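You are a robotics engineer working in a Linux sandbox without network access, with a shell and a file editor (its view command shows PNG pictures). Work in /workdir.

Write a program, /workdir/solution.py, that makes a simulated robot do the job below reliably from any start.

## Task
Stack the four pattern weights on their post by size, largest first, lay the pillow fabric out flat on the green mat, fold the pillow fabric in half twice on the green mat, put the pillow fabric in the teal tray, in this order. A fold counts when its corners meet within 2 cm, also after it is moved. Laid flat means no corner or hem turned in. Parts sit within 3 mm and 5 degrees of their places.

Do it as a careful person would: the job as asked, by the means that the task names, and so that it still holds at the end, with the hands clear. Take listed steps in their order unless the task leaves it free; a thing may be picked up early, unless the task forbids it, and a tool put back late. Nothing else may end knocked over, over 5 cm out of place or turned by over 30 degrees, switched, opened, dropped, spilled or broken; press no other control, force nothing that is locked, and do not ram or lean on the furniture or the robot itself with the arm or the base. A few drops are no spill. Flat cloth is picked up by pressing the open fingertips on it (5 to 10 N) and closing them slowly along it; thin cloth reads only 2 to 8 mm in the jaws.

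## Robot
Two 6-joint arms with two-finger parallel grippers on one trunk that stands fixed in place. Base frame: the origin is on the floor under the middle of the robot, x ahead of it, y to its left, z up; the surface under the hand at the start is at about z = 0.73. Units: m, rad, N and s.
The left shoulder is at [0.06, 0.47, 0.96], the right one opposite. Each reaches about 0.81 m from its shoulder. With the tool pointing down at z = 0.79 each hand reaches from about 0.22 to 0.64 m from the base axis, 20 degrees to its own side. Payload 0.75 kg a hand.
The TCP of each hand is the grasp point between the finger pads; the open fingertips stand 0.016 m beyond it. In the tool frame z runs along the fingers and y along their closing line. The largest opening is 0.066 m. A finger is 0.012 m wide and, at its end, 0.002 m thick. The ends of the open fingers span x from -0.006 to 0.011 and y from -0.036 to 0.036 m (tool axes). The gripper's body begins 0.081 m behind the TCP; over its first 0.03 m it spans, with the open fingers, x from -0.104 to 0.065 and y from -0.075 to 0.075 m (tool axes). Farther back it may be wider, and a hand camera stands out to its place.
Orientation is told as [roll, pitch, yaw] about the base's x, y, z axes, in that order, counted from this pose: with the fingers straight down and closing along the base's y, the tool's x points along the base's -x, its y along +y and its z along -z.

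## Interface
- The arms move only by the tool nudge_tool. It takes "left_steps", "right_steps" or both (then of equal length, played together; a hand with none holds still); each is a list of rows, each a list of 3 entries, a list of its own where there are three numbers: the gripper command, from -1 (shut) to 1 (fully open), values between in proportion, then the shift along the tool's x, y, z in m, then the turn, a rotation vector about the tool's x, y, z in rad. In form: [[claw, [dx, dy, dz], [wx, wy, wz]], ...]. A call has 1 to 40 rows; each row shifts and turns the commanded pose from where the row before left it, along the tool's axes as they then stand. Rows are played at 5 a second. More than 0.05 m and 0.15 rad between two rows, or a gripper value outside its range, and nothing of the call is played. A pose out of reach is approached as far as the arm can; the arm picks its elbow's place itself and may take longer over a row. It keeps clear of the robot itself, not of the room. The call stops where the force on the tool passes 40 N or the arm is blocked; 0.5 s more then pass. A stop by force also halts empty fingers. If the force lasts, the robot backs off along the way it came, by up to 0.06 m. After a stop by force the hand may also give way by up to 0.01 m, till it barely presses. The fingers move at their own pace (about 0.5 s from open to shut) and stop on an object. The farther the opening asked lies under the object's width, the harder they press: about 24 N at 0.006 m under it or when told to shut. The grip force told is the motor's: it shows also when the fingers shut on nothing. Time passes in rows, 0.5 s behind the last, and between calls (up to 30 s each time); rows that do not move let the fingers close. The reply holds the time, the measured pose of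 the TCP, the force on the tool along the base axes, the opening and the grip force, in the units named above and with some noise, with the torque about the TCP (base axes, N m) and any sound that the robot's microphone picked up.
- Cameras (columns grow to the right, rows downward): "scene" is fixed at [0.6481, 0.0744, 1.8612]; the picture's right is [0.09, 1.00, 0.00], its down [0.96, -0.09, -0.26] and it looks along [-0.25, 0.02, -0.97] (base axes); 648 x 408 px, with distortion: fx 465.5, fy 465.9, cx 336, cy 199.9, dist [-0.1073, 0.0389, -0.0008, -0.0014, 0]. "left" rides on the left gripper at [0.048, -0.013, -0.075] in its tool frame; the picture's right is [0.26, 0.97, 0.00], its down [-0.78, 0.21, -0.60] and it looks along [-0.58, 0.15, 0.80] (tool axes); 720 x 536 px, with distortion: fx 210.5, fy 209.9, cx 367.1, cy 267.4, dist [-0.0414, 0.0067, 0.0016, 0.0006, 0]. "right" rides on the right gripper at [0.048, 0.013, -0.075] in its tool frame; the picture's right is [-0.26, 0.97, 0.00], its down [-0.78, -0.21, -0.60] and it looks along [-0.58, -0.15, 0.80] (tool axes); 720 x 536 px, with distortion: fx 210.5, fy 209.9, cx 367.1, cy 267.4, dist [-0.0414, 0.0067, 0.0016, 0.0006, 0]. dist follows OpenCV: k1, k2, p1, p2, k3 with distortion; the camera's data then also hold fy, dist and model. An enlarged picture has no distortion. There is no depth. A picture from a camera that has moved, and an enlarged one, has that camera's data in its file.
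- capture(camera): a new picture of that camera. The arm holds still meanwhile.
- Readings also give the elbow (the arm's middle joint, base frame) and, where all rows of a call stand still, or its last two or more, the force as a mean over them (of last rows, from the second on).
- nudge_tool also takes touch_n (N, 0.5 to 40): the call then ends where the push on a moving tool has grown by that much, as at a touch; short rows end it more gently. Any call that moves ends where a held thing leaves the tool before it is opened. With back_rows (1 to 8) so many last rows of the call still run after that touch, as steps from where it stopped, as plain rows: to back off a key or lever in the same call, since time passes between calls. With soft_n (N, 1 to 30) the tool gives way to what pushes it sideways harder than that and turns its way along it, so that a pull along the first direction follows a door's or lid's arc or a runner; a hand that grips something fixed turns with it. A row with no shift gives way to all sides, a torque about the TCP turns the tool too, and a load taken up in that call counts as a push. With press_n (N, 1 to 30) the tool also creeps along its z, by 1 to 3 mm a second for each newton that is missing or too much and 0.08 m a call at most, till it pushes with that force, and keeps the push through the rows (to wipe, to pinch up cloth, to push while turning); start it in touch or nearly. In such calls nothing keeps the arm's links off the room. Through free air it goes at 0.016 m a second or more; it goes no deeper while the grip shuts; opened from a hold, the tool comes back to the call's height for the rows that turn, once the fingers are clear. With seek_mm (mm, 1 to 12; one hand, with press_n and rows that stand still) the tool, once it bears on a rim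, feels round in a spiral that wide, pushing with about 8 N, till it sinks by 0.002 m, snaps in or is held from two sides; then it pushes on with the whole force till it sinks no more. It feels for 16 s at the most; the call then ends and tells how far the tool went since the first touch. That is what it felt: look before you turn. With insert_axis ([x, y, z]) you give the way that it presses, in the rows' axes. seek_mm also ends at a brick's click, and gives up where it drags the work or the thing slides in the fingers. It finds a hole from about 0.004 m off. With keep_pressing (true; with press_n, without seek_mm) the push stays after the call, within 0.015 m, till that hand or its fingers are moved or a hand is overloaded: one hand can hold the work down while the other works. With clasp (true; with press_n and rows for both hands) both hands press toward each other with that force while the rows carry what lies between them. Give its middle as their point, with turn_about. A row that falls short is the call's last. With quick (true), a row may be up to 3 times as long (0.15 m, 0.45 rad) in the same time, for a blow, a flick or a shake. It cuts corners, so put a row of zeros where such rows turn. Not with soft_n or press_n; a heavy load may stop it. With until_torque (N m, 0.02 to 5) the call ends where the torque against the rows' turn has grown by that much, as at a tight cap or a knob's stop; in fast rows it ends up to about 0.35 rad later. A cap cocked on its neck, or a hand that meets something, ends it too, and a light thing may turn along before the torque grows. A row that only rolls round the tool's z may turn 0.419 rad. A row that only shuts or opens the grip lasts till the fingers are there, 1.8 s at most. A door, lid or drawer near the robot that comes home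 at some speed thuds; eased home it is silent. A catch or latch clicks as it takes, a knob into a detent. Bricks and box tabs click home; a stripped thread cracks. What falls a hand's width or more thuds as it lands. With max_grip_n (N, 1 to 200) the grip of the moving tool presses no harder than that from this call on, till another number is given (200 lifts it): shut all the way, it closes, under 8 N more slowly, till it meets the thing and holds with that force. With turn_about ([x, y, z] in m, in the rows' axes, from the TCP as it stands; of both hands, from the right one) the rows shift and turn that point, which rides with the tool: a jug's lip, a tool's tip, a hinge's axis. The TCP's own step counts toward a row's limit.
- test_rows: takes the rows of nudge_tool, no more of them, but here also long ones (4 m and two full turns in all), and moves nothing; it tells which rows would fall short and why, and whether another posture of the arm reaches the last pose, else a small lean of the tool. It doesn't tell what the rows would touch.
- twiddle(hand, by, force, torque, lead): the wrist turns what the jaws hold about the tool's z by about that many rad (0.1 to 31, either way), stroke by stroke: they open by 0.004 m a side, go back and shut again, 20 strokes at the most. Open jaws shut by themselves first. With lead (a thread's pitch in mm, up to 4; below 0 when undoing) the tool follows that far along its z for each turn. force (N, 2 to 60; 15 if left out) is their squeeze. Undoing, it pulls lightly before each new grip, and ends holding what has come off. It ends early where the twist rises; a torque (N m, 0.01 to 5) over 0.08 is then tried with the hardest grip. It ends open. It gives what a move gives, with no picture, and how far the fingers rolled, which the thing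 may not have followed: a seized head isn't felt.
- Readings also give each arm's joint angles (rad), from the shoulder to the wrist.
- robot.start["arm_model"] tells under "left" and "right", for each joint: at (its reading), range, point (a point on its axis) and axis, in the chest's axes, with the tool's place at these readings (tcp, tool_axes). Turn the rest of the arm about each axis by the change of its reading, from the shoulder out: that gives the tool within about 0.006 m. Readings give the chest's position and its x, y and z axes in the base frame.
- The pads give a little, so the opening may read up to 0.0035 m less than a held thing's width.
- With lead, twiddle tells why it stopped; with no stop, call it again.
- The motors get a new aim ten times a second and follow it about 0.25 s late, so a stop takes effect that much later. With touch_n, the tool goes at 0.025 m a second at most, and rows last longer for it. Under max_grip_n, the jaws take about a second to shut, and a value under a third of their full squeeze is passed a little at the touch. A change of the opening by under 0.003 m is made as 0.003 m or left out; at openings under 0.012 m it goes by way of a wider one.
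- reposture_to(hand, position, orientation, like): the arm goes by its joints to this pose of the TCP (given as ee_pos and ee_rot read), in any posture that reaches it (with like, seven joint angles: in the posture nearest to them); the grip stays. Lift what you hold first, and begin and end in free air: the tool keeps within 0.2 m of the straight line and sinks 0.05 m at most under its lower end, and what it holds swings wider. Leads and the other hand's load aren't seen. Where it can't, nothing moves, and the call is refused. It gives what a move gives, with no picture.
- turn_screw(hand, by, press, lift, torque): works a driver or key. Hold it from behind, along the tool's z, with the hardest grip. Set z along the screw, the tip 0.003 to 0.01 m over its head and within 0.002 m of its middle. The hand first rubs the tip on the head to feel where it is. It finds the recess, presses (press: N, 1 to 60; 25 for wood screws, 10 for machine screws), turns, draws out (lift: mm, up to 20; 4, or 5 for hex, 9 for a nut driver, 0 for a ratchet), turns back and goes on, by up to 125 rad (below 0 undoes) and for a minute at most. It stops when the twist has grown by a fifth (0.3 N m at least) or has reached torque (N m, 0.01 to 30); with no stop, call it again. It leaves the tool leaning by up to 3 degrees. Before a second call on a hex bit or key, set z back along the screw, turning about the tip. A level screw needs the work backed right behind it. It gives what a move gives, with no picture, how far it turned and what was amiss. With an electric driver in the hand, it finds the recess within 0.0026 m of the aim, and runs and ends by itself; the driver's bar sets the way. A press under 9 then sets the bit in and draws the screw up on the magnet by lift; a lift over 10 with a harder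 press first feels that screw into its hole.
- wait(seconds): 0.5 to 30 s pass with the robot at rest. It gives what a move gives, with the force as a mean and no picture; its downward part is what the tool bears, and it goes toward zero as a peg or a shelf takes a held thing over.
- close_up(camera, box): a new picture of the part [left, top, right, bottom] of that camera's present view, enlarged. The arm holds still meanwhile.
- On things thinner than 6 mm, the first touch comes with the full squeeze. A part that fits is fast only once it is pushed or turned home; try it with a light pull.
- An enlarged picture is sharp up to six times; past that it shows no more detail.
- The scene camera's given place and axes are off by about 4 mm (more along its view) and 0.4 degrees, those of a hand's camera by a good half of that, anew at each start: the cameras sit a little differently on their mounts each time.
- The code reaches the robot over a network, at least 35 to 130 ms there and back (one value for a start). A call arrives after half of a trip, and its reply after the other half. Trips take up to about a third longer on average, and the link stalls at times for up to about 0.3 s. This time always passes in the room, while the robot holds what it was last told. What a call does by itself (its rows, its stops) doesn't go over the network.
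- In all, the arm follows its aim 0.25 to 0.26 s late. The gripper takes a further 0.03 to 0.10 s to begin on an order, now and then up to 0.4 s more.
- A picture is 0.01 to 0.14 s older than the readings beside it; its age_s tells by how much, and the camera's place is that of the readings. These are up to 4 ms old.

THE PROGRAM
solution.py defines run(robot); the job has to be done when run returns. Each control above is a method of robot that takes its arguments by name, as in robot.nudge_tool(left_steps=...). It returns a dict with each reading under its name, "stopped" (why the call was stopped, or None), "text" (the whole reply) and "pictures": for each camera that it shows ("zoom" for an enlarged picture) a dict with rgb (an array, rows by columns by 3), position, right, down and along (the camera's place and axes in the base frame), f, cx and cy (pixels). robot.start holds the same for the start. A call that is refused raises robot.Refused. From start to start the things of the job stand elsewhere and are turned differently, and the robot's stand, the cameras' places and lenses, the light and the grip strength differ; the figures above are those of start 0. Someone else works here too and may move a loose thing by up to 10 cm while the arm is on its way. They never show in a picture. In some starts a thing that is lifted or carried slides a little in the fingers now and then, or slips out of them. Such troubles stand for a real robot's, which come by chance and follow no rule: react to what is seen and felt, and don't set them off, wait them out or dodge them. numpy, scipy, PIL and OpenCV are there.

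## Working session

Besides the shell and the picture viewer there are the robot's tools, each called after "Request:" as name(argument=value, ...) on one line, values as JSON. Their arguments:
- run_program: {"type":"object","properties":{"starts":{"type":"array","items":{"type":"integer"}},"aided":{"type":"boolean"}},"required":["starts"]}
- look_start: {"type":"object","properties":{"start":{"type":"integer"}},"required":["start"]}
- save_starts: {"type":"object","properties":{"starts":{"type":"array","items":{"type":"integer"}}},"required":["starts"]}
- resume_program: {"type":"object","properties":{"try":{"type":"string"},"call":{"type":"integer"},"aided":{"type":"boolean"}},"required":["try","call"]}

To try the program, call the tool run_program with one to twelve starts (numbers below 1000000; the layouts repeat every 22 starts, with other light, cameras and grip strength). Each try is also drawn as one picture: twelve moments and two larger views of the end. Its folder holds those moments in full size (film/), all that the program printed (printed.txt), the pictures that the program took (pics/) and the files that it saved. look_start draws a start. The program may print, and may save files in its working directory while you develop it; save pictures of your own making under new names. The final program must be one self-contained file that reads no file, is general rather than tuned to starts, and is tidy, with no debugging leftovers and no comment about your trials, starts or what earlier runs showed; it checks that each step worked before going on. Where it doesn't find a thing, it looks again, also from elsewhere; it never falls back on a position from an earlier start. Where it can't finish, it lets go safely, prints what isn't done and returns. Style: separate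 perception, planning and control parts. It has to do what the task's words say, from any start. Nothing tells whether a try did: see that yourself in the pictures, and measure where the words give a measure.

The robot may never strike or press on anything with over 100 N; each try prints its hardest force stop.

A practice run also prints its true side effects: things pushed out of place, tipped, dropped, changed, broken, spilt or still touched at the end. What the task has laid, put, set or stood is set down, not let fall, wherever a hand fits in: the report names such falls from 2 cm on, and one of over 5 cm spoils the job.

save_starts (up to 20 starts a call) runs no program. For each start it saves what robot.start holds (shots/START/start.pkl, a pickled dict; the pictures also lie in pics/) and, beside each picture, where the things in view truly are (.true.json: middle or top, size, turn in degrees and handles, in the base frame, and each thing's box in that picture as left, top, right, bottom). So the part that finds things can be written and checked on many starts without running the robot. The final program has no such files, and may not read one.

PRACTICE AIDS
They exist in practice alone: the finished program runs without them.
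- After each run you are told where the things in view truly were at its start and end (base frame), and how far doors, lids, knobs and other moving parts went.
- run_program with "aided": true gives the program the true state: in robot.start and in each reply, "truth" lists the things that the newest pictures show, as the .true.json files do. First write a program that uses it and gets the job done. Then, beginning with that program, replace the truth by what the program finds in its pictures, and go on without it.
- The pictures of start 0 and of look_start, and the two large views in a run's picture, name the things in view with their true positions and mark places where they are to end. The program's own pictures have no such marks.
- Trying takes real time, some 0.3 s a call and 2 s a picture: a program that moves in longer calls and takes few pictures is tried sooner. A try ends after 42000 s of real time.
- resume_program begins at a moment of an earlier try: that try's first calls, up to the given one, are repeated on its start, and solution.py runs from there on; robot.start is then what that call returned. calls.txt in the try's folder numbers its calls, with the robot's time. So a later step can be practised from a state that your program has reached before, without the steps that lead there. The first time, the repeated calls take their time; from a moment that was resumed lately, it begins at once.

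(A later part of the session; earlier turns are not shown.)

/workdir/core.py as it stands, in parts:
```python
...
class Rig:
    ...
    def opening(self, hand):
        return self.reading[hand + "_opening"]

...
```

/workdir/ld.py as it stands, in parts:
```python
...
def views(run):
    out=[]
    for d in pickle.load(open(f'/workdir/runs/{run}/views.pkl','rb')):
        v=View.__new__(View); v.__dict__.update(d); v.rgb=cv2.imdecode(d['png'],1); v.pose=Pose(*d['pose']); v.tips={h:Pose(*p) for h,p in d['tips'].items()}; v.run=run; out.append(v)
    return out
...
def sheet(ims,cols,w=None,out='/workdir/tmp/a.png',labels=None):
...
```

Request:
run_program(starts=[0,1,2,5,10,11,16,18], aided=true)

```text
start 0: the program ran to its end; ended at 198 s after 142 calls; force stops 0; side effects: none; picture: runs/013_start0/film.png
truly, at the start (base frame, m): weight post middle [0.554, -0.252, 0.772], turned 93.0 degrees; large pattern weight middle [0.424, -0.294, 0.744], turned -69.0 degrees; medium pattern weight middle [0.313, -0.263, 0.744], turned -69.0 degrees; small pattern weight middle [0.332, -0.328, 0.744], turned -79.0 degrees; tiny pattern weight middle [0.396, -0.222, 0.744], turned -69.0 degrees; pillow fabric middle [0.685, 0.479, 0.753], its own corners [[0.739, 0.59, 0.745], [0.573, 0.54, 0.739], [0.615, 0.371, 0.739], [0.809, 0.431, 0.747]], 27% lying open; green mat top [0.475, 0.075, 0.73], turned 90.0 degrees; fabric tray top [0.39, 0.48, 0.734], turned -93.0 degrees; pattern weight tray middle [0.369, -0.283, 0.736], turned -69.0 degrees; teal tray middle [0.39, 0.48, 0.75], turned -93.0 degrees
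truly, at the end (base frame, m): weight post middle [0.555, -0.251, 0.772], turned 92.0 degrees; large pattern weight middle [0.424, -0.294, 0.744], turned -69.0 degrees; medium pattern weight middle [0.313, -0.263, 0.744], turned -69.0 degrees; small pattern weight middle [0.332, -0.328, 0.744], turned -79.0 degrees; tiny pattern weight middle [0.396, -0.222, 0.744], turned -69.0 degrees; pillow fabric middle [0.402, 0.013, 0.732], its own corners [[0.304, 0.274, 0.744], [0.283, -0.125, 0.736], [0.585, -0.182, 0.731], [0.254, -0.017, 0.731]], 63% lying open; green mat top [0.475, 0.075, 0.73], turned 90.0 degrees; fabric tray top [0.39, 0.48, 0.734], turned -93.0 degrees; pattern weight tray middle [0.369, -0.283, 0.736], turned -69.0 degrees; teal tray middle [0.39, 0.48, 0.75], turned -93.0 degrees; remnant basket middle [0.687, 0.476, 0.76], turned -74.0 degrees

start 1: the program ran to its end; ended at 232 s after 155 calls; force stops 0; side effects: none; picture: runs/013_start1/film.png
truly, at the start (base frame, m): weight post middle [0.565, -0.33, 0.772], turned -36.0 degrees; large pattern weight middle [0.407, -0.416, 0.744], turned -94.0 degrees; medium pattern weight middle [0.318, -0.342, 0.744], turned -94.0 degrees; small pattern weight middle [0.332, -0.428, 0.744], turned -92.0 degrees; tiny pattern weight middle [0.412, -0.339, 0.744], turned -94.0 degrees; pillow fabric middle [0.647, 0.384, 0.753], its own corners [[0.761, 0.43, 0.745], [0.605, 0.505, 0.739], [0.523, 0.352, 0.739], [0.706, 0.266, 0.747]], 28% lying open; green mat top [0.475, -0.025, 0.73], turned 90.0 degrees; fabric tray top [0.37, 0.328, 0.734], turned -85.0 degrees; pattern weight tray middle [0.362, -0.383, 0.736], turned -94.0 degrees; teal tray middle [0.37,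 0.328, 0.75], turned -85.0 degrees
truly, at the end (base frame, m): weight post middle [0.565, -0.33, 0.772], turned -36.0 degrees; large pattern weight middle [0.407, -0.416, 0.744], turned -94.0 degrees; medium pattern weight middle [0.318, -0.342, 0.744], turned -94.0 degrees; small pattern weight middle [0.332, -0.428, 0.744], turned -92.0 degrees; tiny pattern weight middle [0.412, -0.339, 0.744], turned -94.0 degrees; pillow fabric middle [0.416, -0.051, 0.738], its own corners [[0.288, 0.162, 0.742], [0.37, -0.166, 0.732], [0.353, -0.287, 0.739], [0.542, 0.052, 0.731]], 51% lying open; green mat top [0.475, -0.025, 0.73], turned 90.0 degrees; fabric tray top [0.37, 0.328, 0.734], turned -85.0 degrees; pattern weight tray middle [0.362, -0.383, 0.736], turned -94.0 degrees; teal tray middle [0.37, 0.328, 0.75], turned -85.0 degrees; remnant basket middle [0.647, 0.381, 0.76], turned -117.0 degrees

start 2: the program ran to its end; ended at 188 s after 141 calls; force stops 0; side effects: none; picture: runs/013_start2/film.png
truly, at the start (base frame, m): weight post middle [0.533, -0.404, 0.772], turned 109.0 degrees; large pattern weight middle [0.398, -0.451, 0.744], turned -98.0 degrees; medium pattern weight middle [0.315, -0.371, 0.744], turned -98.0 degrees; small pattern weight middle [0.305, -0.449, 0.744], turned -98.0 degrees; tiny pattern weight middle [0.409, -0.375, 0.744], turned -98.0 degrees; pillow fabric middle [0.696, 0.342, 0.753], its own corners [[0.748, 0.454, 0.745], [0.583, 0.402, 0.739], [0.628, 0.234, 0.739], [0.82, 0.296, 0.747]], 27% lying open; green mat top [0.475, -0.025, 0.73], turned 90.0 degrees; fabric tray top [0.383, 0.321, 0.734], turned -81.0 degrees; pattern weight tray middle [0.356, -0.415, 0.736], turned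 -98.0 degrees; teal tray middle [0.383, 0.321, 0.75], turned -81.0 degrees
truly, at the end (base frame, m): weight post middle [0.533, -0.404, 0.772], turned 109.0 degrees; large pattern weight middle [0.398, -0.451, 0.744], turned -98.0 degrees; medium pattern weight middle [0.315, -0.371, 0.744], turned -98.0 degrees; small pattern weight middle [0.305, -0.449, 0.744], turned -98.0 degrees; tiny pattern weight middle [0.409, -0.375, 0.744], turned -98.0 degrees; pillow fabric middle [0.467, 0.026, 0.737], its own corners [[0.611, 0.212, 0.765], [0.361, 0.079, 0.733], [0.307, -0.136, 0.731], [0.508, 0.035, 0.73]], 39% lying open; green mat top [0.475, -0.025, 0.73], turned 90.0 degrees; fabric tray top [0.383, 0.321, 0.734], turned -81.0 degrees; remnant basket middle [0.697, 0.34, 0.76], turned -74.0 degrees; teal tray middle [0.383, 0.321, 0.75], turned -81.0 degrees; pattern weight tray middle [0.356, -0.415, 0.736], turned -98.0 degrees

start 5: the program ran to its end; ended at 173 s after 141 calls; force stops 0; side effects: none; picture: runs/013_start5/film.png
truly, at the start (base frame, m): weight post middle [0.574, -0.277, 0.772], turned -60.0 degrees; large pattern weight middle [0.427, -0.377, 0.744], turned -82.0 degrees; medium pattern weight middle [0.344, -0.328, 0.744], turned -149.0 degrees; small pattern weight middle [0.337, -0.4, 0.744], turned -82.0 degrees; tiny pattern weight middle [0.419, -0.289, 0.744], turned 31.0 degrees; pillow fabric middle [0.681, 0.433, 0.753], its own corners [[0.752, 0.534, 0.745], [0.58, 0.512, 0.739], [0.595, 0.338, 0.739], [0.795, 0.366, 0.747]], 27% lying open; green mat top [0.475, 0.025, 0.73], turned 90.0 degrees; fabric tray top [0.385, 0.411, 0.734], turned -86.0 degrees; pattern weight tray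 middle [0.377, -0.354, 0.736], turned -82.0 degrees
truly, at the end (base frame, m): weight post middle [0.574, -0.277, 0.772], turned -60.0 degrees; large pattern weight middle [0.427, -0.377, 0.744], turned -82.0 degrees; medium pattern weight middle [0.344, -0.328, 0.744], turned -149.0 degrees; small pattern weight middle [0.337, -0.4, 0.744], turned -82.0 degrees; tiny pattern weight middle [0.419, -0.289, 0.744], turned 31.0 degrees; pillow fabric middle [0.402, -0.095, 0.738], its own corners [[0.635, -0.017, 0.731], [0.41, -0.079, 0.74], [0.278, -0.132, 0.731], [0.422, 0.022, 0.731]], 39% lying open; green mat top [0.475, 0.025, 0.73], turned 90.0 degrees; fabric tray top [0.385, 0.411, 0.734], turned -86.0 degrees; pattern weight tray middle [0.377, -0.354, 0.736], turned -82.0 degrees; remnant basket middle [0.682, 0.431, 0.76], turned -84.0 degrees

start 10: the program ran to its end; ended at 202 s after 141 calls; force stops 0; side effects: none; picture: runs/013_start10/film.png
truly, at the start (base frame, m): weight post middle [0.583, -0.274, 0.772], turned 79.0 degrees; large pattern weight middle [0.467, -0.388, 0.744], turned -84.0 degrees; medium pattern weight middle [0.367, -0.329, 0.744], turned -84.0 degrees; small pattern weight middle [0.375, -0.407, 0.744], turned -84.0 degrees; tiny pattern weight middle [0.477, -0.314, 0.744], turned 145.0 degrees; pillow fabric middle [0.664, 0.413, 0.753], its own corners [[0.736, 0.513, 0.745], [0.564, 0.493, 0.739], [0.577, 0.319, 0.739], [0.778, 0.345, 0.747]], 27% lying open; green mat top [0.525, 0.025, 0.73], turned 90.0 degrees; fabric tray top [0.407, 0.382, 0.734], turned -88.0 degrees; teal tray middle [0.407, 0.382, 0.75], turned -88.0 degrees; pattern weight tray middle [0.417, -0.363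, 0.736], turned -84.0 degrees
truly, at the end (base frame, m): weight post middle [0.583, -0.274, 0.772], turned 79.0 degrees; large pattern weight middle [0.467, -0.388, 0.744], turned -84.0 degrees; medium pattern weight middle [0.367, -0.329, 0.744], turned -84.0 degrees; small pattern weight middle [0.375, -0.407, 0.744], turned -84.0 degrees; tiny pattern weight middle [0.477, -0.314, 0.744], turned 145.0 degrees; pillow fabric middle [0.437, -0.095, 0.738], its own corners [[0.701, -0.062, 0.738], [0.381, 0.028, 0.738], [0.311, -0.135, 0.732], [0.444, 0.007, 0.731]], 41% lying open; green mat top [0.525, 0.025, 0.73], turned 90.0 degrees; fabric tray top [0.407, 0.382, 0.734], turned -88.0 degrees; pattern weight tray middle [0.417, -0.363, 0.736], turned -84.0 degrees

start 11: the program ran to its end; ended at 217 s after 141 calls; force stops 0; side effects: none; picture: runs/013_start11/film.png
truly, at the start (base frame, m): weight post middle [0.55, -0.311, 0.772], turned -159.0 degrees; large pattern weight middle [0.385, -0.442, 0.744], turned -89.0 degrees; medium pattern weight middle [0.291, -0.375, 0.744], turned -89.0 degrees; small pattern weight middle [0.277, -0.453, 0.744], turned -16.0 degrees; tiny pattern weight middle [0.394, -0.366, 0.744], turned 1.0 degrees; pillow fabric middle [0.659, 0.388, 0.753], its own corners [[0.718, 0.496, 0.745], [0.55, 0.454, 0.739], [0.584, 0.284, 0.739], [0.78, 0.334, 0.747]], 27% lying open; green mat top [0.475, -0.025, 0.73], turned 90.0 degrees; fabric tray top [0.379, 0.34, 0.734], turned -80.0 degrees; pattern weight tray middle [0.338, -0.413, 0.736], turned -89.0 degrees; teal tray middle [0.379, 0.34, 0.75], turned -80.0 degrees
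truly, at the end (base frame, m): weight post middle [0.55, -0.311, 0.772], turned -159.0 degrees; large pattern weight middle [0.385, -0.442, 0.744], turned -89.0 degrees; medium pattern weight middle [0.291, -0.375, 0.744], turned -89.0 degrees; small pattern weight middle [0.277, -0.453, 0.744], turned -16.0 degrees; tiny pattern weight middle [0.394, -0.366, 0.744], turned 1.0 degrees; pillow fabric middle [0.411, -0.058, 0.733], its own corners [[0.271, 0.179, 0.731], [0.351, -0.224, 0.741], [0.637, -0.192, 0.74], [0.269, -0.111, 0.731]], 60% lying open; green mat top [0.475, -0.025, 0.73], turned 90.0 degrees; fabric tray top [0.379, 0.34, 0.734], turned -80.0 degrees; teal tray middle [0.379, 0.34, 0.75], turned -80.0 degrees; pattern weight tray middle [0.338, -0.413, 0.736], turned -89.0 degrees

start 16: the program ran to its end; ended at 325 s after 141 calls; force stops 0; side effects: none; picture: runs/013_start16/film.png
truly, at the start (base frame, m): weight post middle [0.544, -0.306, 0.772], turned 114.0 degrees; large pattern weight middle [0.413, -0.442, 0.744], turned -95.0 degrees; medium pattern weight middle [0.327, -0.365, 0.744], turned -95.0 degrees; small pattern weight middle [0.32, -0.443, 0.744], turned -95.0 degrees; tiny pattern weight middle [0.398, -0.353, 0.744], turned 51.0 degrees; pillow fabric middle [0.684, 0.364, 0.753], its own corners [[0.747, 0.47, 0.745], [0.577, 0.434, 0.739], [0.606, 0.262, 0.739], [0.804, 0.306, 0.747]], 27% lying open; green mat top [0.475, -0.025, 0.73], turned 90.0 degrees; fabric tray top [0.37, 0.356, 0.734], turned -90.0 degrees; teal tray middle [0.37, 0.356, 0.75], turned -90.0 degrees; pattern weight tray middle [0.369, -0.407, 0.736], turned -95.0 degrees
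truly, at the end (base frame, m): weight post middle [0.544, -0.306, 0.772], turned 114.0 degrees; large pattern weight middle [0.413, -0.442, 0.744], turned -95.0 degrees; medium pattern weight middle [0.327, -0.365, 0.744], turned -95.0 degrees; small pattern weight middle [0.32, -0.443, 0.744], turned -95.0 degrees; tiny pattern weight middle [0.398, -0.353, 0.744], turned 51.0 degrees; pillow fabric middle [0.702, 0.366, 0.75], its own corners [[0.771, 0.473, 0.749], [0.612, 0.444, 0.751], [0.633, 0.272, 0.744], [0.824, 0.314, 0.734]], 27% lying open; green mat top [0.475, -0.025, 0.73], turned 90.0 degrees; fabric tray top [0.37, 0.356, 0.734], turned -90.0 degrees; remnant basket middle [0.712, 0.366, 0.76], turned -80.0 degrees; teal tray middle [0.37, 0.356, 0.75], turned -90.0 degrees; pattern weight tray middle [0.369, -0.407, 0.736], turned -95.0 degrees

start 18: the program ran to its end; ended at 162 s after 123 calls; force stops 0; side effects: none; picture: runs/013_start18/film.png
truly, at the start (base frame, m): weight post middle [0.583, -0.378, 0.772], turned -35.0 degrees; large pattern weight middle [0.452, -0.415, 0.744], turned -93.0 degrees; medium pattern weight middle [0.366, -0.35, 0.744], turned 42.0 degrees; small pattern weight middle [0.359, -0.421, 0.744], turned -93.0 degrees; tiny pattern weight middle [0.456, -0.338, 0.744], turned -93.0 degrees; pillow fabric middle [0.634, 0.409, 0.753], its own corners [[0.729, 0.487, 0.745], [0.557, 0.511, 0.739], [0.525, 0.34, 0.739], [0.726, 0.314, 0.747]], 27% lying open; green mat top [0.475, -0.025, 0.73], turned 90.0 degrees; fabric tray top [0.378, 0.379, 0.734], turned -94.0 degrees; pattern weight tray middle [0.407, -0.383, 0.736], turned -93.0 degrees
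truly, at the end (base frame, m): weight post middle [0.583, -0.378, 0.772], turned -35.0 degrees; large pattern weight middle [0.452, -0.415, 0.744], turned -93.0 degrees; medium pattern weight middle [0.366, -0.35, 0.744], turned 42.0 degrees; small pattern weight middle [0.359, -0.421, 0.744], turned -93.0 degrees; tiny pattern weight middle [0.456, -0.338, 0.744], turned -93.0 degrees; pillow fabric middle [0.459, -0.045, 0.738], its own corners [[0.622, 0.112, 0.736], [0.475, -0.013, 0.735], [0.286, -0.177, 0.731], [0.455, -0.011, 0.731]], 38% lying open; green mat top [0.475, -0.025, 0.73], turned 90.0 degrees; fabric tray top [0.378, 0.379, 0.734], turned -94.0 degrees; pattern weight tray middle [0.407, -0.383, 0.736], turned -93.0 degrees; remnant basket middle [0.634, 0.406, 0.76], turned -99.0 degrees; teal tray middle [0.378, 0.379, 0.75], turned -94.0 degrees
```

```bash
cd /workdir; for r in runs/013*; do echo == $r; grep -E 'PINCHED|GAPS|>>|Error|seen' $r/log.txt | cut -c1-170| sed 's/Rectangle.middle=array//; s/array//; s/, yaw.*//'; done; python3 tops.py '013*' 39 320
```

```text
== runs/013_start0
[47 53s 111r]    seen 0.0483 ([0.4345, 0.0073]), size=([0.4395, 0.156 ])
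[47 53s 111r]    GAPS [226, 150, 184, 190, 346, 40]
[53 61s 132r]    >> nudge_tool ['stopped in row 3 (right hand): the held thing left the tool; the commanded pose is now the measured one']
[54 62s 138r] PINCHED {'left': 0.0, 'right': 0.0}
[62 69s 145r]    seen 0.0472 ([0.4351, 0.0149]), size=([0.4465, 0.1501])
[62 69s 145r]    GAPS [229, 157, 180, 201, 358, 30]
[71 85s 198r] PINCHED {'left': 0.0, 'right': 0.0}
[77 90s 205r]    seen 0.0459 ([0.4325, 0.0272]), size=([0.4611, 0.1408])
[77 90s 205r]    GAPS [247, 155, 179, 215, 375, 31]
[84 104s 261r] PINCHED {'left': 0.0021, 'right': 0.0}
[90 110s 272r]    seen 0.0435 ([0.4425, 0.0401]), size=([0.4566, 0.1408])
[90 110s 272r]    GAPS [254, 158, 183, 217, 386, 38]
[98 125s 312r] PINCHED {'left': 0.002, 'right': 0.002}
[109 145s 365r]    seen 0.0724 ([0.4355, 0.0461]), size=([0.2827, 0.492 ])
[109 145s 365r]    GAPS [397, 310, 371, 286, 480, 127]
[118 166s 437r] PINCHED {'left': 0.002, 'right': 0.0018}
[129 178s 480r]    seen 0.083 ([ 0.3637, -0.0161]), size=([0.2608, 0.5388])
[129 178s 480r]    GAPS [394, 306, 371, 287, 539, 113]
[138 195s 529r] PINCHED {'left': 0.0014, 'right': 0.0}
== runs/013_start1
[47 52s 110r]    seen 0.0419 ([ 0.435, -0.062]), size=([0.4205, 0.171 ])
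[47 52s 110r]    GAPS [239, 126, 161, 190, 343, 49]
[57 74s 211r] PINCHED {'left': 0.0, 'right': 0.0027}
[63 80s 224r]    seen 0.0435 ([ 0.4292, -0.0663]), size=([0.4432, 0.164 ])
[63 80s 224r]    GAPS [251, 133, 168, 203, 362, 49]
[70 94s 276r] PINCHED {'left': 0.0017, 'right': 0.0024}
[81 111s 326r]    seen 0.0711 ([ 0.4398, -0.0491]), size=([0.2382, 0.4266])
[81 111s 326r]    GAPS [347, 177, 261, 279, 326, 128]
[87 119s 344r]    >> nudge_tool ['stopped in row 3 (right hand): the held thing left the tool; the commanded pose is now the measured one']
[88 121s 350r] PINCHED {'left': 0.0014, 'right': 0.002}
[101 138s 404r]    seen 0.1165 ([ 0.4602, -0.0553]), size=([0.3114, 0.4304])
[101 138s 404r]    GAPS [412, 191, 272, 279, 395, 415]
[108 157s 456r] PINCHED {'left': 0.0017, 'right': 0.002}
[119 172s 501r]    seen 0.0575 ([ 0.4055, -0.0439]), size=([0.1961, 0.4499])
[119 172s 501r]    GAPS [399, 120, 284, 183, 379, 253]
[126 188s 537r] PINCHED {'left': 0.0017, 'right': 0.002}
[137 203s 578r]    seen 0.1327 ([ 0.4573, -0.0472]), size=([0.3253, 0.4468])
[137 203s 578r]    GAPS [392, 285, 401, 280, 540, 428]
[146 221s 616r] PINCHED {'left': 0.0017, 'right': 0.0017}
== runs/013_start10
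[47 52s 106r]    seen 0.0446 ([ 0.5013, -0.0263]), size=([0.4203, 0.1797])
[47 52s 106r]    GAPS [278, 192, 192, 243, 399, 41]
[57 68s 151r] PINCHED {'left': 0.0, 'right': 0.0038}
[63 73s 163r]    seen 0.0463 ([ 0.4967, -0.0312]), size=([0.4233, 0.1856])
[63 73s 163r]    GAPS [285, 190, 192, 245, 399, 45]
[73 88s 220r] PINCHED {'left': 0.0, 'right': 0.0032}
[79 95s 234r]    seen 0.0487 ([ 0.4917, -0.041 ]), size=([0.4195, 0.1938])
[79 95s 234r]    GAPS [297, 186, 196, 248, 397, 51]
[89 119s 292r] PINCHED {'left': 0.0, 'right': 0.0034}
[95 125s 303r]    seen 0.0501 ([ 0.4899, -0.0458]), size=([0.4121, 0.2032])
[95 125s 303r]    GAPS [315, 185, 202, 253, 399, 63]
[105 143s 361r] PINCHED {'left': 0.003, 'right': 0.0}
[111 149s 376r]    seen 0.0513 ([ 0.4876, -0.0487]), size=([0.4073, 0.2092])
[111 149s 376r]    GAPS [327, 176, 190, 263, 392, 64]
[121 170s 448r] PINCHED {'left': 0.003, 'right': 0.0}
[127 175s 459r]    seen 0.0518 ([ 0.4855, -0.0496]), size=([0.4032, 0.2118])
[127 175s 459r]    GAPS [331, 178, 192, 267, 397, 64]
[137 200s 559r] PINCHED {'left': 0.0029, 'right': 0.0}
== runs/013_start11
[47 54s 112r]    seen 0.0441 ([ 0.423 , -0.0719]), size=([0.4206, 0.1465])
[47 54s 112r]    GAPS [181, 177, 184, 167, 332, 33]
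[56 74s 188r] PINCHED {'left': 0.0, 'right': 0.0024}
[62 80s 201r]    seen 0.0462 ([ 0.4088, -0.0706]), size=([0.4306, 0.1554])
[62 80s 201r]    GAPS [179, 190, 188, 173, 346, 19]
[72 102s 268r] PINCHED {'left': 0.002, 'right': 0.002}
[83 117s 310r]    seen 0.0663 ([ 0.431 , -0.0359]), size=([0.2642, 0.41  ])
[83 117s 310r]    GAPS [404, 207, 229, 299, 346, 120]
[90 137s 364r] PINCHED {'left': 0.0014, 'right': 0.002}
[101 156s 424r]    seen 0.0836 ([ 0.37  , -0.1059]), size=([0.5184, 0.2708])
[101 156s 424r]    GAPS [402, 294, 352, 293, 520, 115]
[108 170s 464r] PINCHED {'left': 0.002, 'right': 0.0}
[114 174s 473r]    seen 0.0822 ([ 0.3671, -0.093 ]), size=([0.5309, 0.2624])
[114 174s 473r]    GAPS [406, 291, 364, 294, 527, 123]
[121 188s 512r] PINCHED {'left': 0.002, 'right': 0.0}
[127 194s 521r]    seen 0.0812 ([ 0.3613, -0.0716]), size=([0.5438, 0.2543])
[127 194s 521r]    GAPS [400, 294, 375, 289, 529, 126]
[130 200s 528r]    >> nudge_tool ["left hand out of reach, approached as far as the arm can: row 1 (row 1: the arm would meet the robot's body; short by 0.009 m and 0.0 r
[137 215s 569r] PINCHED {'left': 0.0, 'right': 0.002}
== runs/013_start16
[47 60s 93r]    seen 0.0104 ([0.7037, 0.303 ]), size=([0.2183, 0.06  ])
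[47 60s 93r]    GAPS [172, 172, 202, 173, 248, 260]
[57 100s 250r] PINCHED {'left': 0.0016, 'right': 0.0}
[63 106s 268r]    seen 0.01 ([0.7113, 0.303 ]), size=([0.2166, 0.06  ])
[63 106s 268r]    GAPS [168, 172, 204, 166, 249, 253]
[73 142s 323r] PINCHED {'left': 0.0, 'right': 0.0}
[79 148s 335r]    seen 0.0097 ([0.7169, 0.3035]), size=([0.2138, 0.059 ])
[79 148s 335r]    GAPS [166, 172, 204, 168, 248, 253]
[89 186s 384r] PINCHED {'left': 0.0, 'right': 0.0}
[95 191s 398r]    seen 0.0094 ([0.7235, 0.304 ]), size=([0.2118, 0.058 ])
[95 191s 398r]    GAPS [162, 173, 201, 168, 247, 249]
[105 231s 438r] PINCHED {'left': 0.0, 'right': 0.0}
[111 237s 449r]    seen 0.0092 ([0.7282, 0.305 ]), size=([0.2123, 0.056 ])
[111 237s 449r]    GAPS [161, 173, 195, 168, 243, 249]
[121 277s 476r] PINCHED {'left': 0.0, 'right': 0.0}
[127 283s 482r]    seen 0.0092 ([0.7275, 0.3045]), size=([0.2121, 0.057 ])
[127 283s 482r]    GAPS [161, 173, 195, 168, 243, 249]
[137 323s 521r] PINCHED {'left': 0.0, 'right': 0.0}
== runs/013_start18
[47 54s 119r]    seen 0.0427 ([ 0.4326, -0.0646]), size=([0.43  , 0.1716])
[47 54s 119r]    GAPS [195, 156, 168, 189, 350, 42]
[54 64s 147r] PINCHED {'left': 0.0019, 'right': 0.0}
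[60 69s 158r]    seen 0.0446 ([ 0.4284, -0.0643]), size=([0.4382, 0.1775])
[60 69s 158r]    GAPS [197, 167, 168, 203, 365, 35]
[67 83s 196r] PINCHED {'left': 0.0022, 'right': 0.0}
[73 89s 210r]    seen 0.0459 ([ 0.4269, -0.0598]), size=([0.4414, 0.1821])
[73 89s 210r]    GAPS [198, 177, 174, 205, 375, 31]
[80 103s 259r] PINCHED {'left': 0.0022, 'right': 0.0}
[86 109s 273r]    seen 0.0464 ([ 0.4282, -0.0518]), size=([0.4366, 0.1795])
[86 109s 273r]    GAPS [196, 184, 177, 205, 381, 25]
[93 119s 298r] PINCHED {'left': 0.0011, 'right': 0.0}
[99 125s 309r]    seen 0.0455 ([ 0.4353, -0.0369]), size=([0.4561, 0.1698])
[99 125s 309r]    GAPS [200, 208, 195, 214, 408, 23]
[106 139s 355r] PINCHED {'left': 0.0026, 'right': 0.0}
[112 145s 366r]    seen 0.0473 ([ 0.4418, -0.0351]), size=([0.4532, 0.178 ])
[112 145s 366r]    GAPS [197, 217, 203, 212, 415, 21]
[119 159s 409r] PINCHED {'left': 0.003, 'right': 0.0}
== runs/013_start2
[47 58s 130r]    seen 0.0483 ([ 0.4088, -0.0217]), size=([0.4542, 0.1645])
[47 58s 130r]    GAPS [280, 190, 245, 222, 452, 140]
[50 64s 137r]    >> nudge_tool ["right hand out of reach, approached as far as the arm can: row 1 (row 1: the arm would meet the robot's body; short by 0.008 m and 0.0 ra
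[57 74s 171r] PINCHED {'left': 0.0017, 'right': 0.0}
[63 79s 180r]    seen 0.0489 ([ 0.4106, -0.0174]), size=([0.459 , 0.1668])
[63 79s 180r]    GAPS [280, 201, 251, 223, 459, 142]
[73 100s 248r] PINCHED {'left': 0.0017, 'right': 0.0}
[79 105s 258r]    seen 0.0498 ([ 0.421 , -0.0047]), size=([0.4662, 0.1699])
[79 105s 258r]    GAPS [290, 210, 257, 225, 471, 148]
[89 122s 299r] PINCHED {'left': 0.0017, 'right': 0.0}
[95 126s 309r]    seen 0.0506 ([0.4346, 0.0129]), size=([0.4789, 0.1712])
[95 126s 309r]    GAPS [304, 219, 263, 231, 486, 153]
[105 148s 355r] PINCHED {'left': 0.0017, 'right': 0.0}
[111 153s 364r]    seen 0.0509 ([0.4473, 0.0293]), size=([0.4773, 0.1714])
[111 153s 364r]    GAPS [301, 222, 264, 230, 486, 153]
[121 164s 387r] PINCHED {'left': 0.0017, 'right': 0.0}
[127 169s 395r]    seen 0.0511 ([0.4526, 0.0435]), size=([0.4792, 0.1712])
[127 169s 395r]    GAPS [299, 222, 264, 225, 481, 153]
[137 186s 430r] PINCHED {'left': 0.0017, 'right': 0.0}
== runs/013_start5
[47 52s 106r]    seen 0.0472 ([ 0.4234, -0.0434]), size=([0.4203, 0.1809])
[47 52s 106r]    GAPS [228, 120, 176, 216, 347, 89]
[57 69s 173r] PINCHED {'left': 0.0, 'right': 0.0025}
[63 75s 185r]    seen 0.0494 ([ 0.4135, -0.0504]), size=([0.4332, 0.1812])
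[63 75s 185r]    GAPS [235, 136, 198, 218, 371, 98]
[73 94s 253r] PINCHED {'left': 0.0, 'right': 0.0025}
[79 100s 264r]    seen 0.0508 ([ 0.4014, -0.0607]), size=([0.4364, 0.1828])
[79 100s 264r]    GAPS [237, 140, 209, 216, 376, 102]
[82 105s 270r]    >> nudge_tool ["right hand out of reach, approached as far as the arm can: row 1 (row 1: the arm would meet the robot's body; short by 0.012 m and 0.0 r
[89 112s 281r] PINCHED {'left': 0.0, 'right': 0.0}
[95 118s 292r]    seen 0.0506 ([ 0.4002, -0.0619]), size=([0.4345, 0.183 ])
[95 118s 292r]    GAPS [234, 142, 210, 215, 376, 102]
[105 132s 307r] PINCHED {'left': 0.0, 'right': 0.0}
[111 138s 316r]    seen 0.0506 ([ 0.4004, -0.0616]), size=([0.4347, 0.1831])
[111 138s 316r]    GAPS [234, 142, 210, 215, 376, 102]
[121 150s 340r] PINCHED {'left': 0.0, 'right': 0.0}
[127 156s 350r]    seen 0.0508 ([ 0.4004, -0.0624]), size=([0.4336, 0.184 ])
[127 156s 350r]    GAPS [234, 142, 210, 217, 376, 102]
[137 170s 368r] PINCHED {'left': 0.0, 'right': 0.0}
```

View /workdir/tmp/a.png

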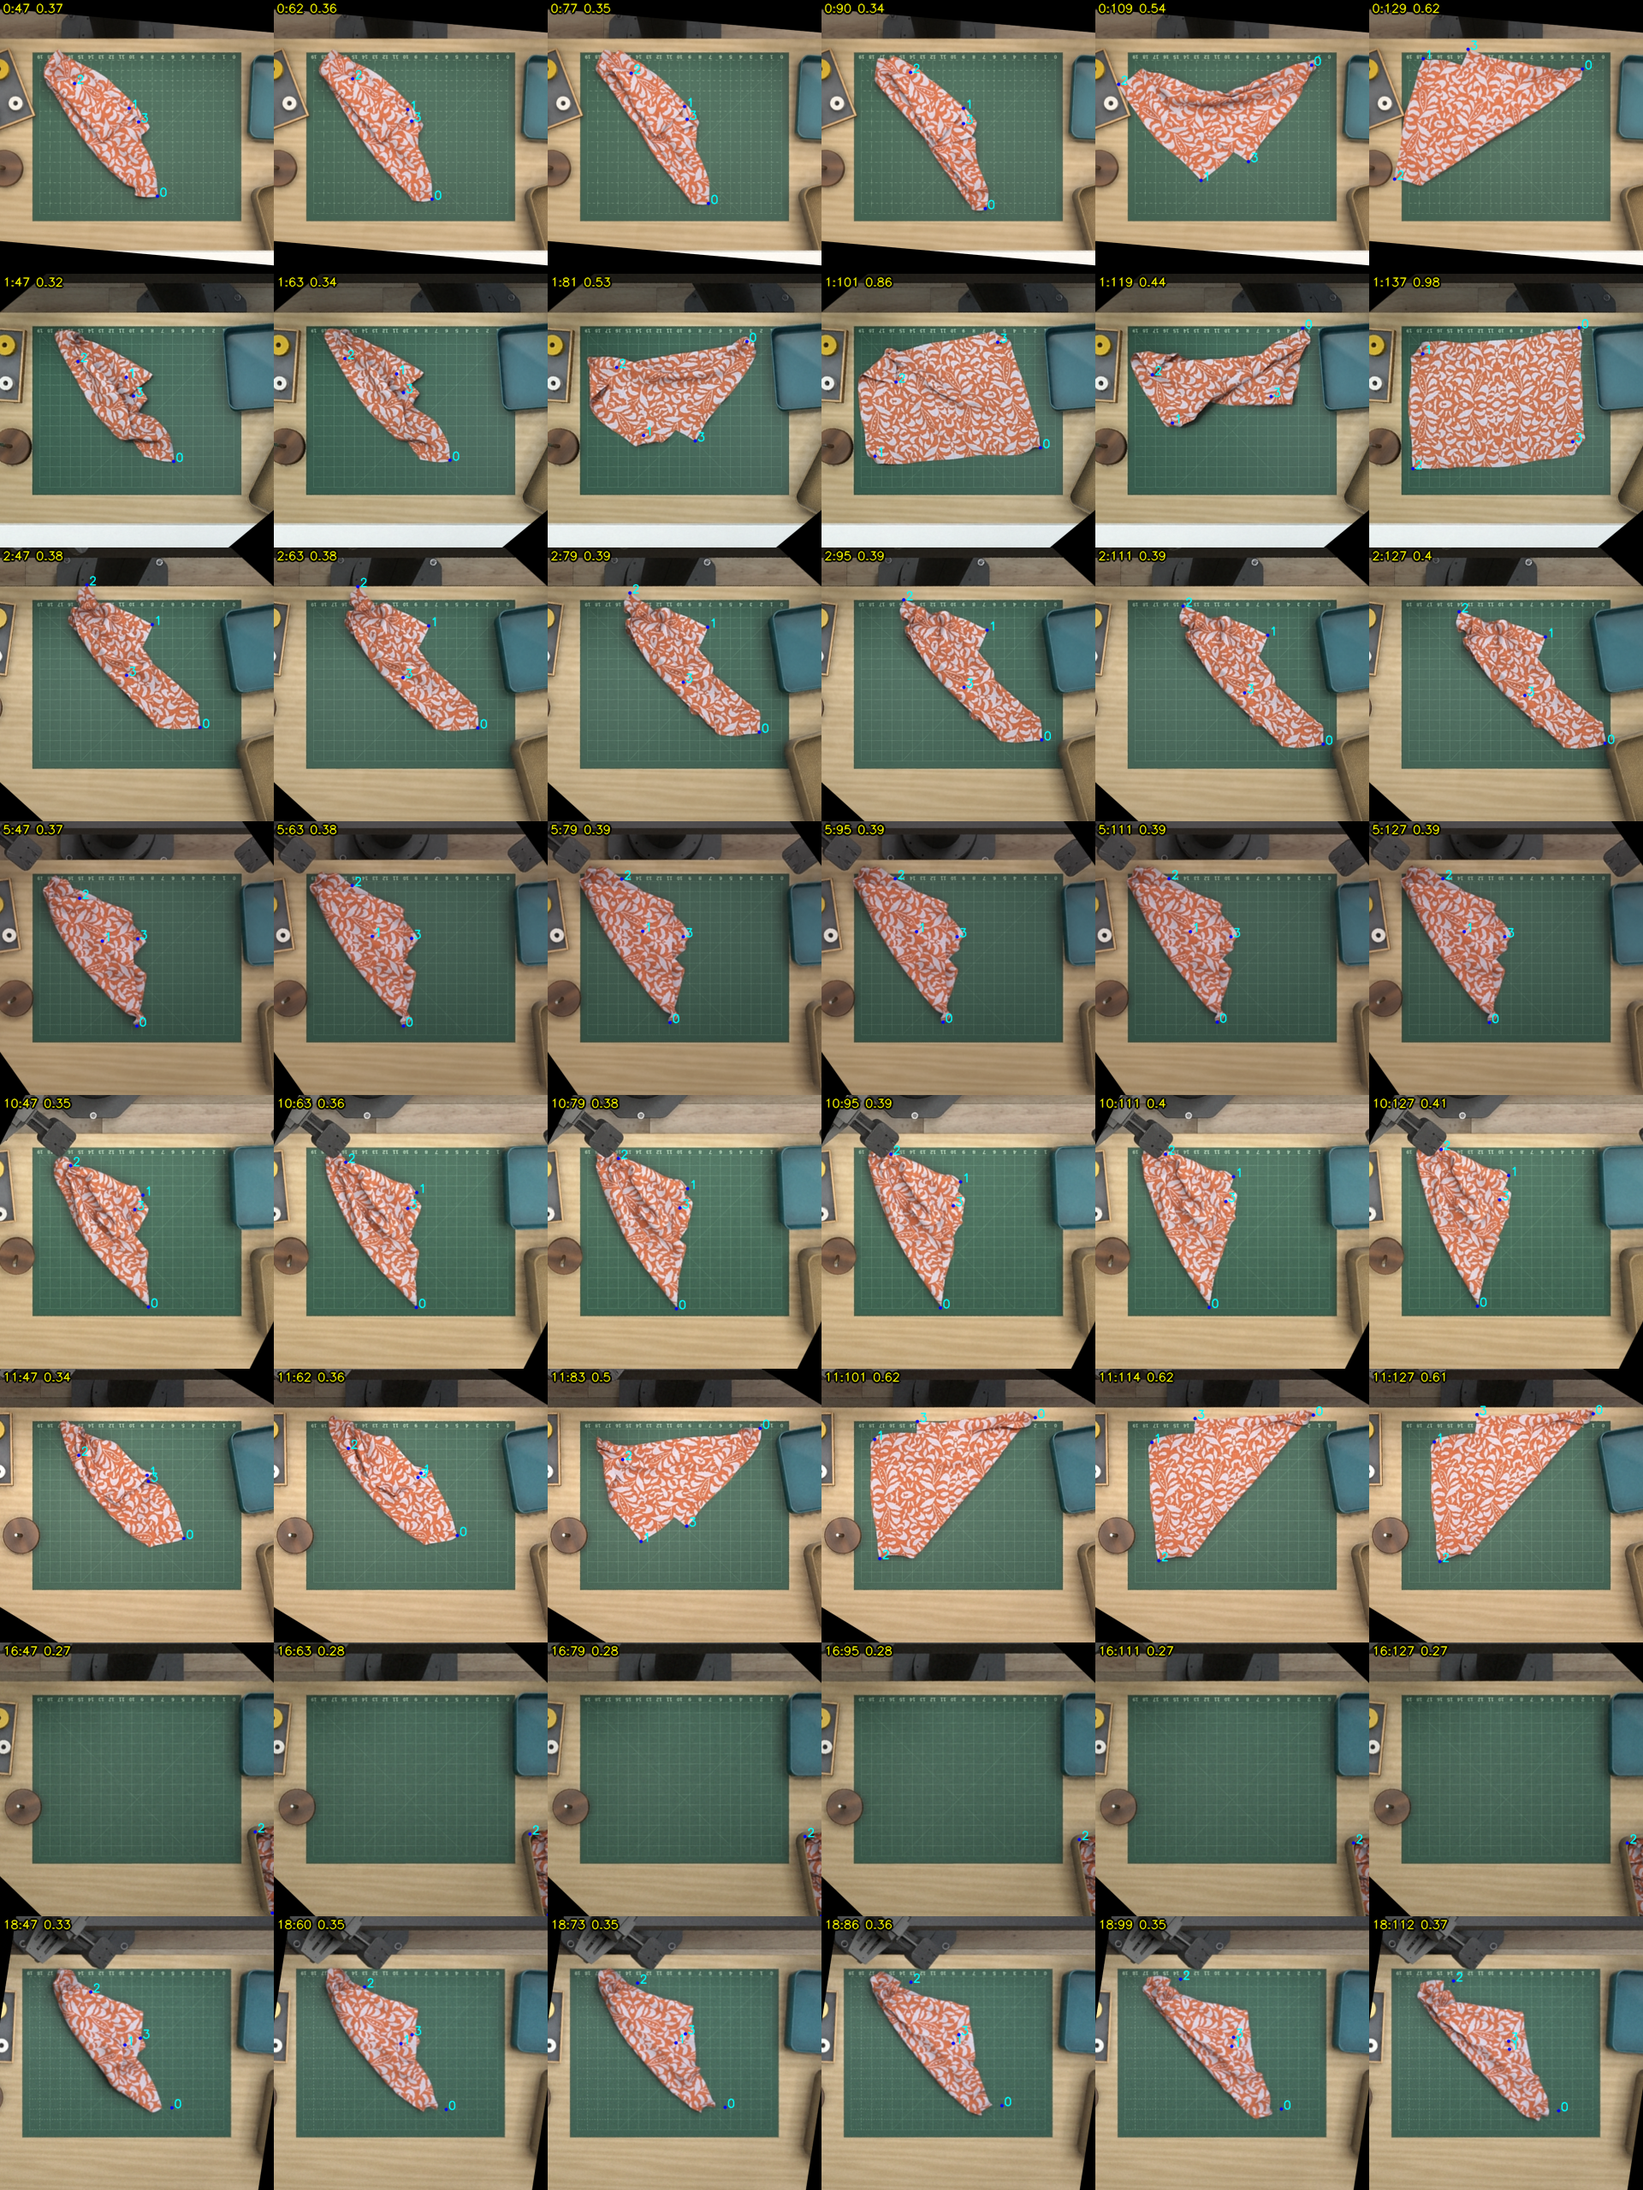

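```bash
cd /workdir; cat > tmp/v.py <<'E'
import sys; sys.path.insert(0,'/workdir')
from ld import *
ims=[];labs=[]
for r,ns in (('013_start0',(54,71)),('013_start10',(57,105)),('013_start18',(67,)),('013_start11',(56,108))):
    V=[v for v in views(r) if v.kind=='hand_view']
    for n in ns:
        b=[v for v in V if v.n<n][-2:]; a=[v for v in V if v.n>n][:2]
        for v in (b[0],a[0],b[1],a[1]): ims.append(v.rgb[90:330,190:550]); labs.append(f'{r[4:]} {v.n} {v.hand} {v.opening[v.hand]}')
sheet(ims,4,400,labels=labs)
E
python3 tmp/v.py; grep -A8 '^\[47.*HOLD' runs/013_start10/log.txt | cut -c1-130| sed 's/  */ /g' | tail -8;  grep -B6 '^\[67.*PINCHED' runs/013_start18/log.txt | cut -c1-130| sed 's/  */ /g' | tail -5; grep -E '^\[4[1-3]' runs/013_start16/log.txt | cut -c1-150; grep scene runs/013_start18/log.txt
```

```text
[50 59s 114r] left [0.6893 0.0506 0.759 ] err [-0.9 2.6 -6. ] [0.6 0.5 0.3] F [-9.1, 7.4, 3.3] o 0.0416 q [ 0.6 1.2 0.78 -
[50 59s 114r] right [ 0.3542 -0.169 0.7337] err [ 0.2 -0.1 4.7] [ 0.2 -0.4 -0. ] F [-5.0, -3.7, 14.7] o 0.0406 q [ 0.79 0.6
[51 60s 119r] left [0.691 0.0501 0.7615] err [ 0.2 2.5 -4.7] [0.5 0.1 0.3] F [-8.4, 5.6, 3.1] o 0.0416 q [ 0.6 1.2 0.78 -
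[52 61s 123r] left [0.692 0.0478 0.7661] err [ 0.6 0.6 -1.3] [0.1 0. 0.1] F [-11.2, 6.8, 4.0] o 0.0416 q [ 0.6 1.2 0.77 
[53 62s 127r] left [0.6928 0.0472 0.768 ] err [ 0.9 0.4 -0.4] [0.1 0.1 0.1] F [-11.3, 7.8, 4.0] o 0.0416 q [ 0.6 1.2 0.77 
[56 66s 144r] left [0.6947 0.0472 0.7707] err [2.8 0.4 2.3] [ 0. -0.5 0.3] F [-6.9, 4.4, 4.0] o 0.0 q [ 0.6 1.2 0.76 -0.0
[56 66s 144r] right [ 0.3576 -0.166 0.7336] err [3.6 2.9 4.6] [ 0.6 -0.9 0.2] F [-0.6, -1.4, 12.1] o 0.0075 q [ 0.79 0.63 
[57 68s 151r] PINCHED {'left': 0.0, 'right': 0.0038}
[63 75s 164r] left [0.6158 0.0414 0.735 ] err [ 4.5 -0. 3.7] [-0.4 -0.3 0.5] F [-3.8, 3.2, 6.4] o 0.0418 q [0.67 1.2 0.7 0
[63 75s 164r] right [ 0.2797 -0.2113 0.7308] err [ 1. -1.3 1.7] [-0.2 0.1 0.1] F [-2.0, -2.5, 11.4] o 0.0414 q [ 0.86 0.4
[66 82s 193r] left [0.6136 0.037 0.7348] err [ 2.3 -4.4 3.6] [-0.6 -0.6 0.4] F [-2.3, 1.7, 7.7] o 0.0022 q [0.68 1.2 0.7 0
[66 82s 193r] right [ 0.2819 -0.2093 0.7307] err [3.2 0.6 1.7] [ 0.3 -0.2 0.1] F [-0.6, -2.2, 11.7] o 0.0 q [ 0.85 0.43 2.2
[67 83s 196r] PINCHED {'left': 0.0022, 'right': 0.0}
[41 45s 78r]    left [0.6408 0.2965 0.7367] err [ 3.2  0.2 -1.3] [0.  0.  0.3] F [-5.7, 1.0, 5.3] o 0.0007 q [ 0.29  1.14  0.71 -0.16  1.27  1.37]
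[5 4s 5r] scene Rectangle(middle=array([ 0.48 , -0.012]), size=array([0.42, 0.52]), yaw=np.float64(0.0)) [ 0.0018 -0.0092  0.0014] [-0.558   0.1948 -0.154 ]
```

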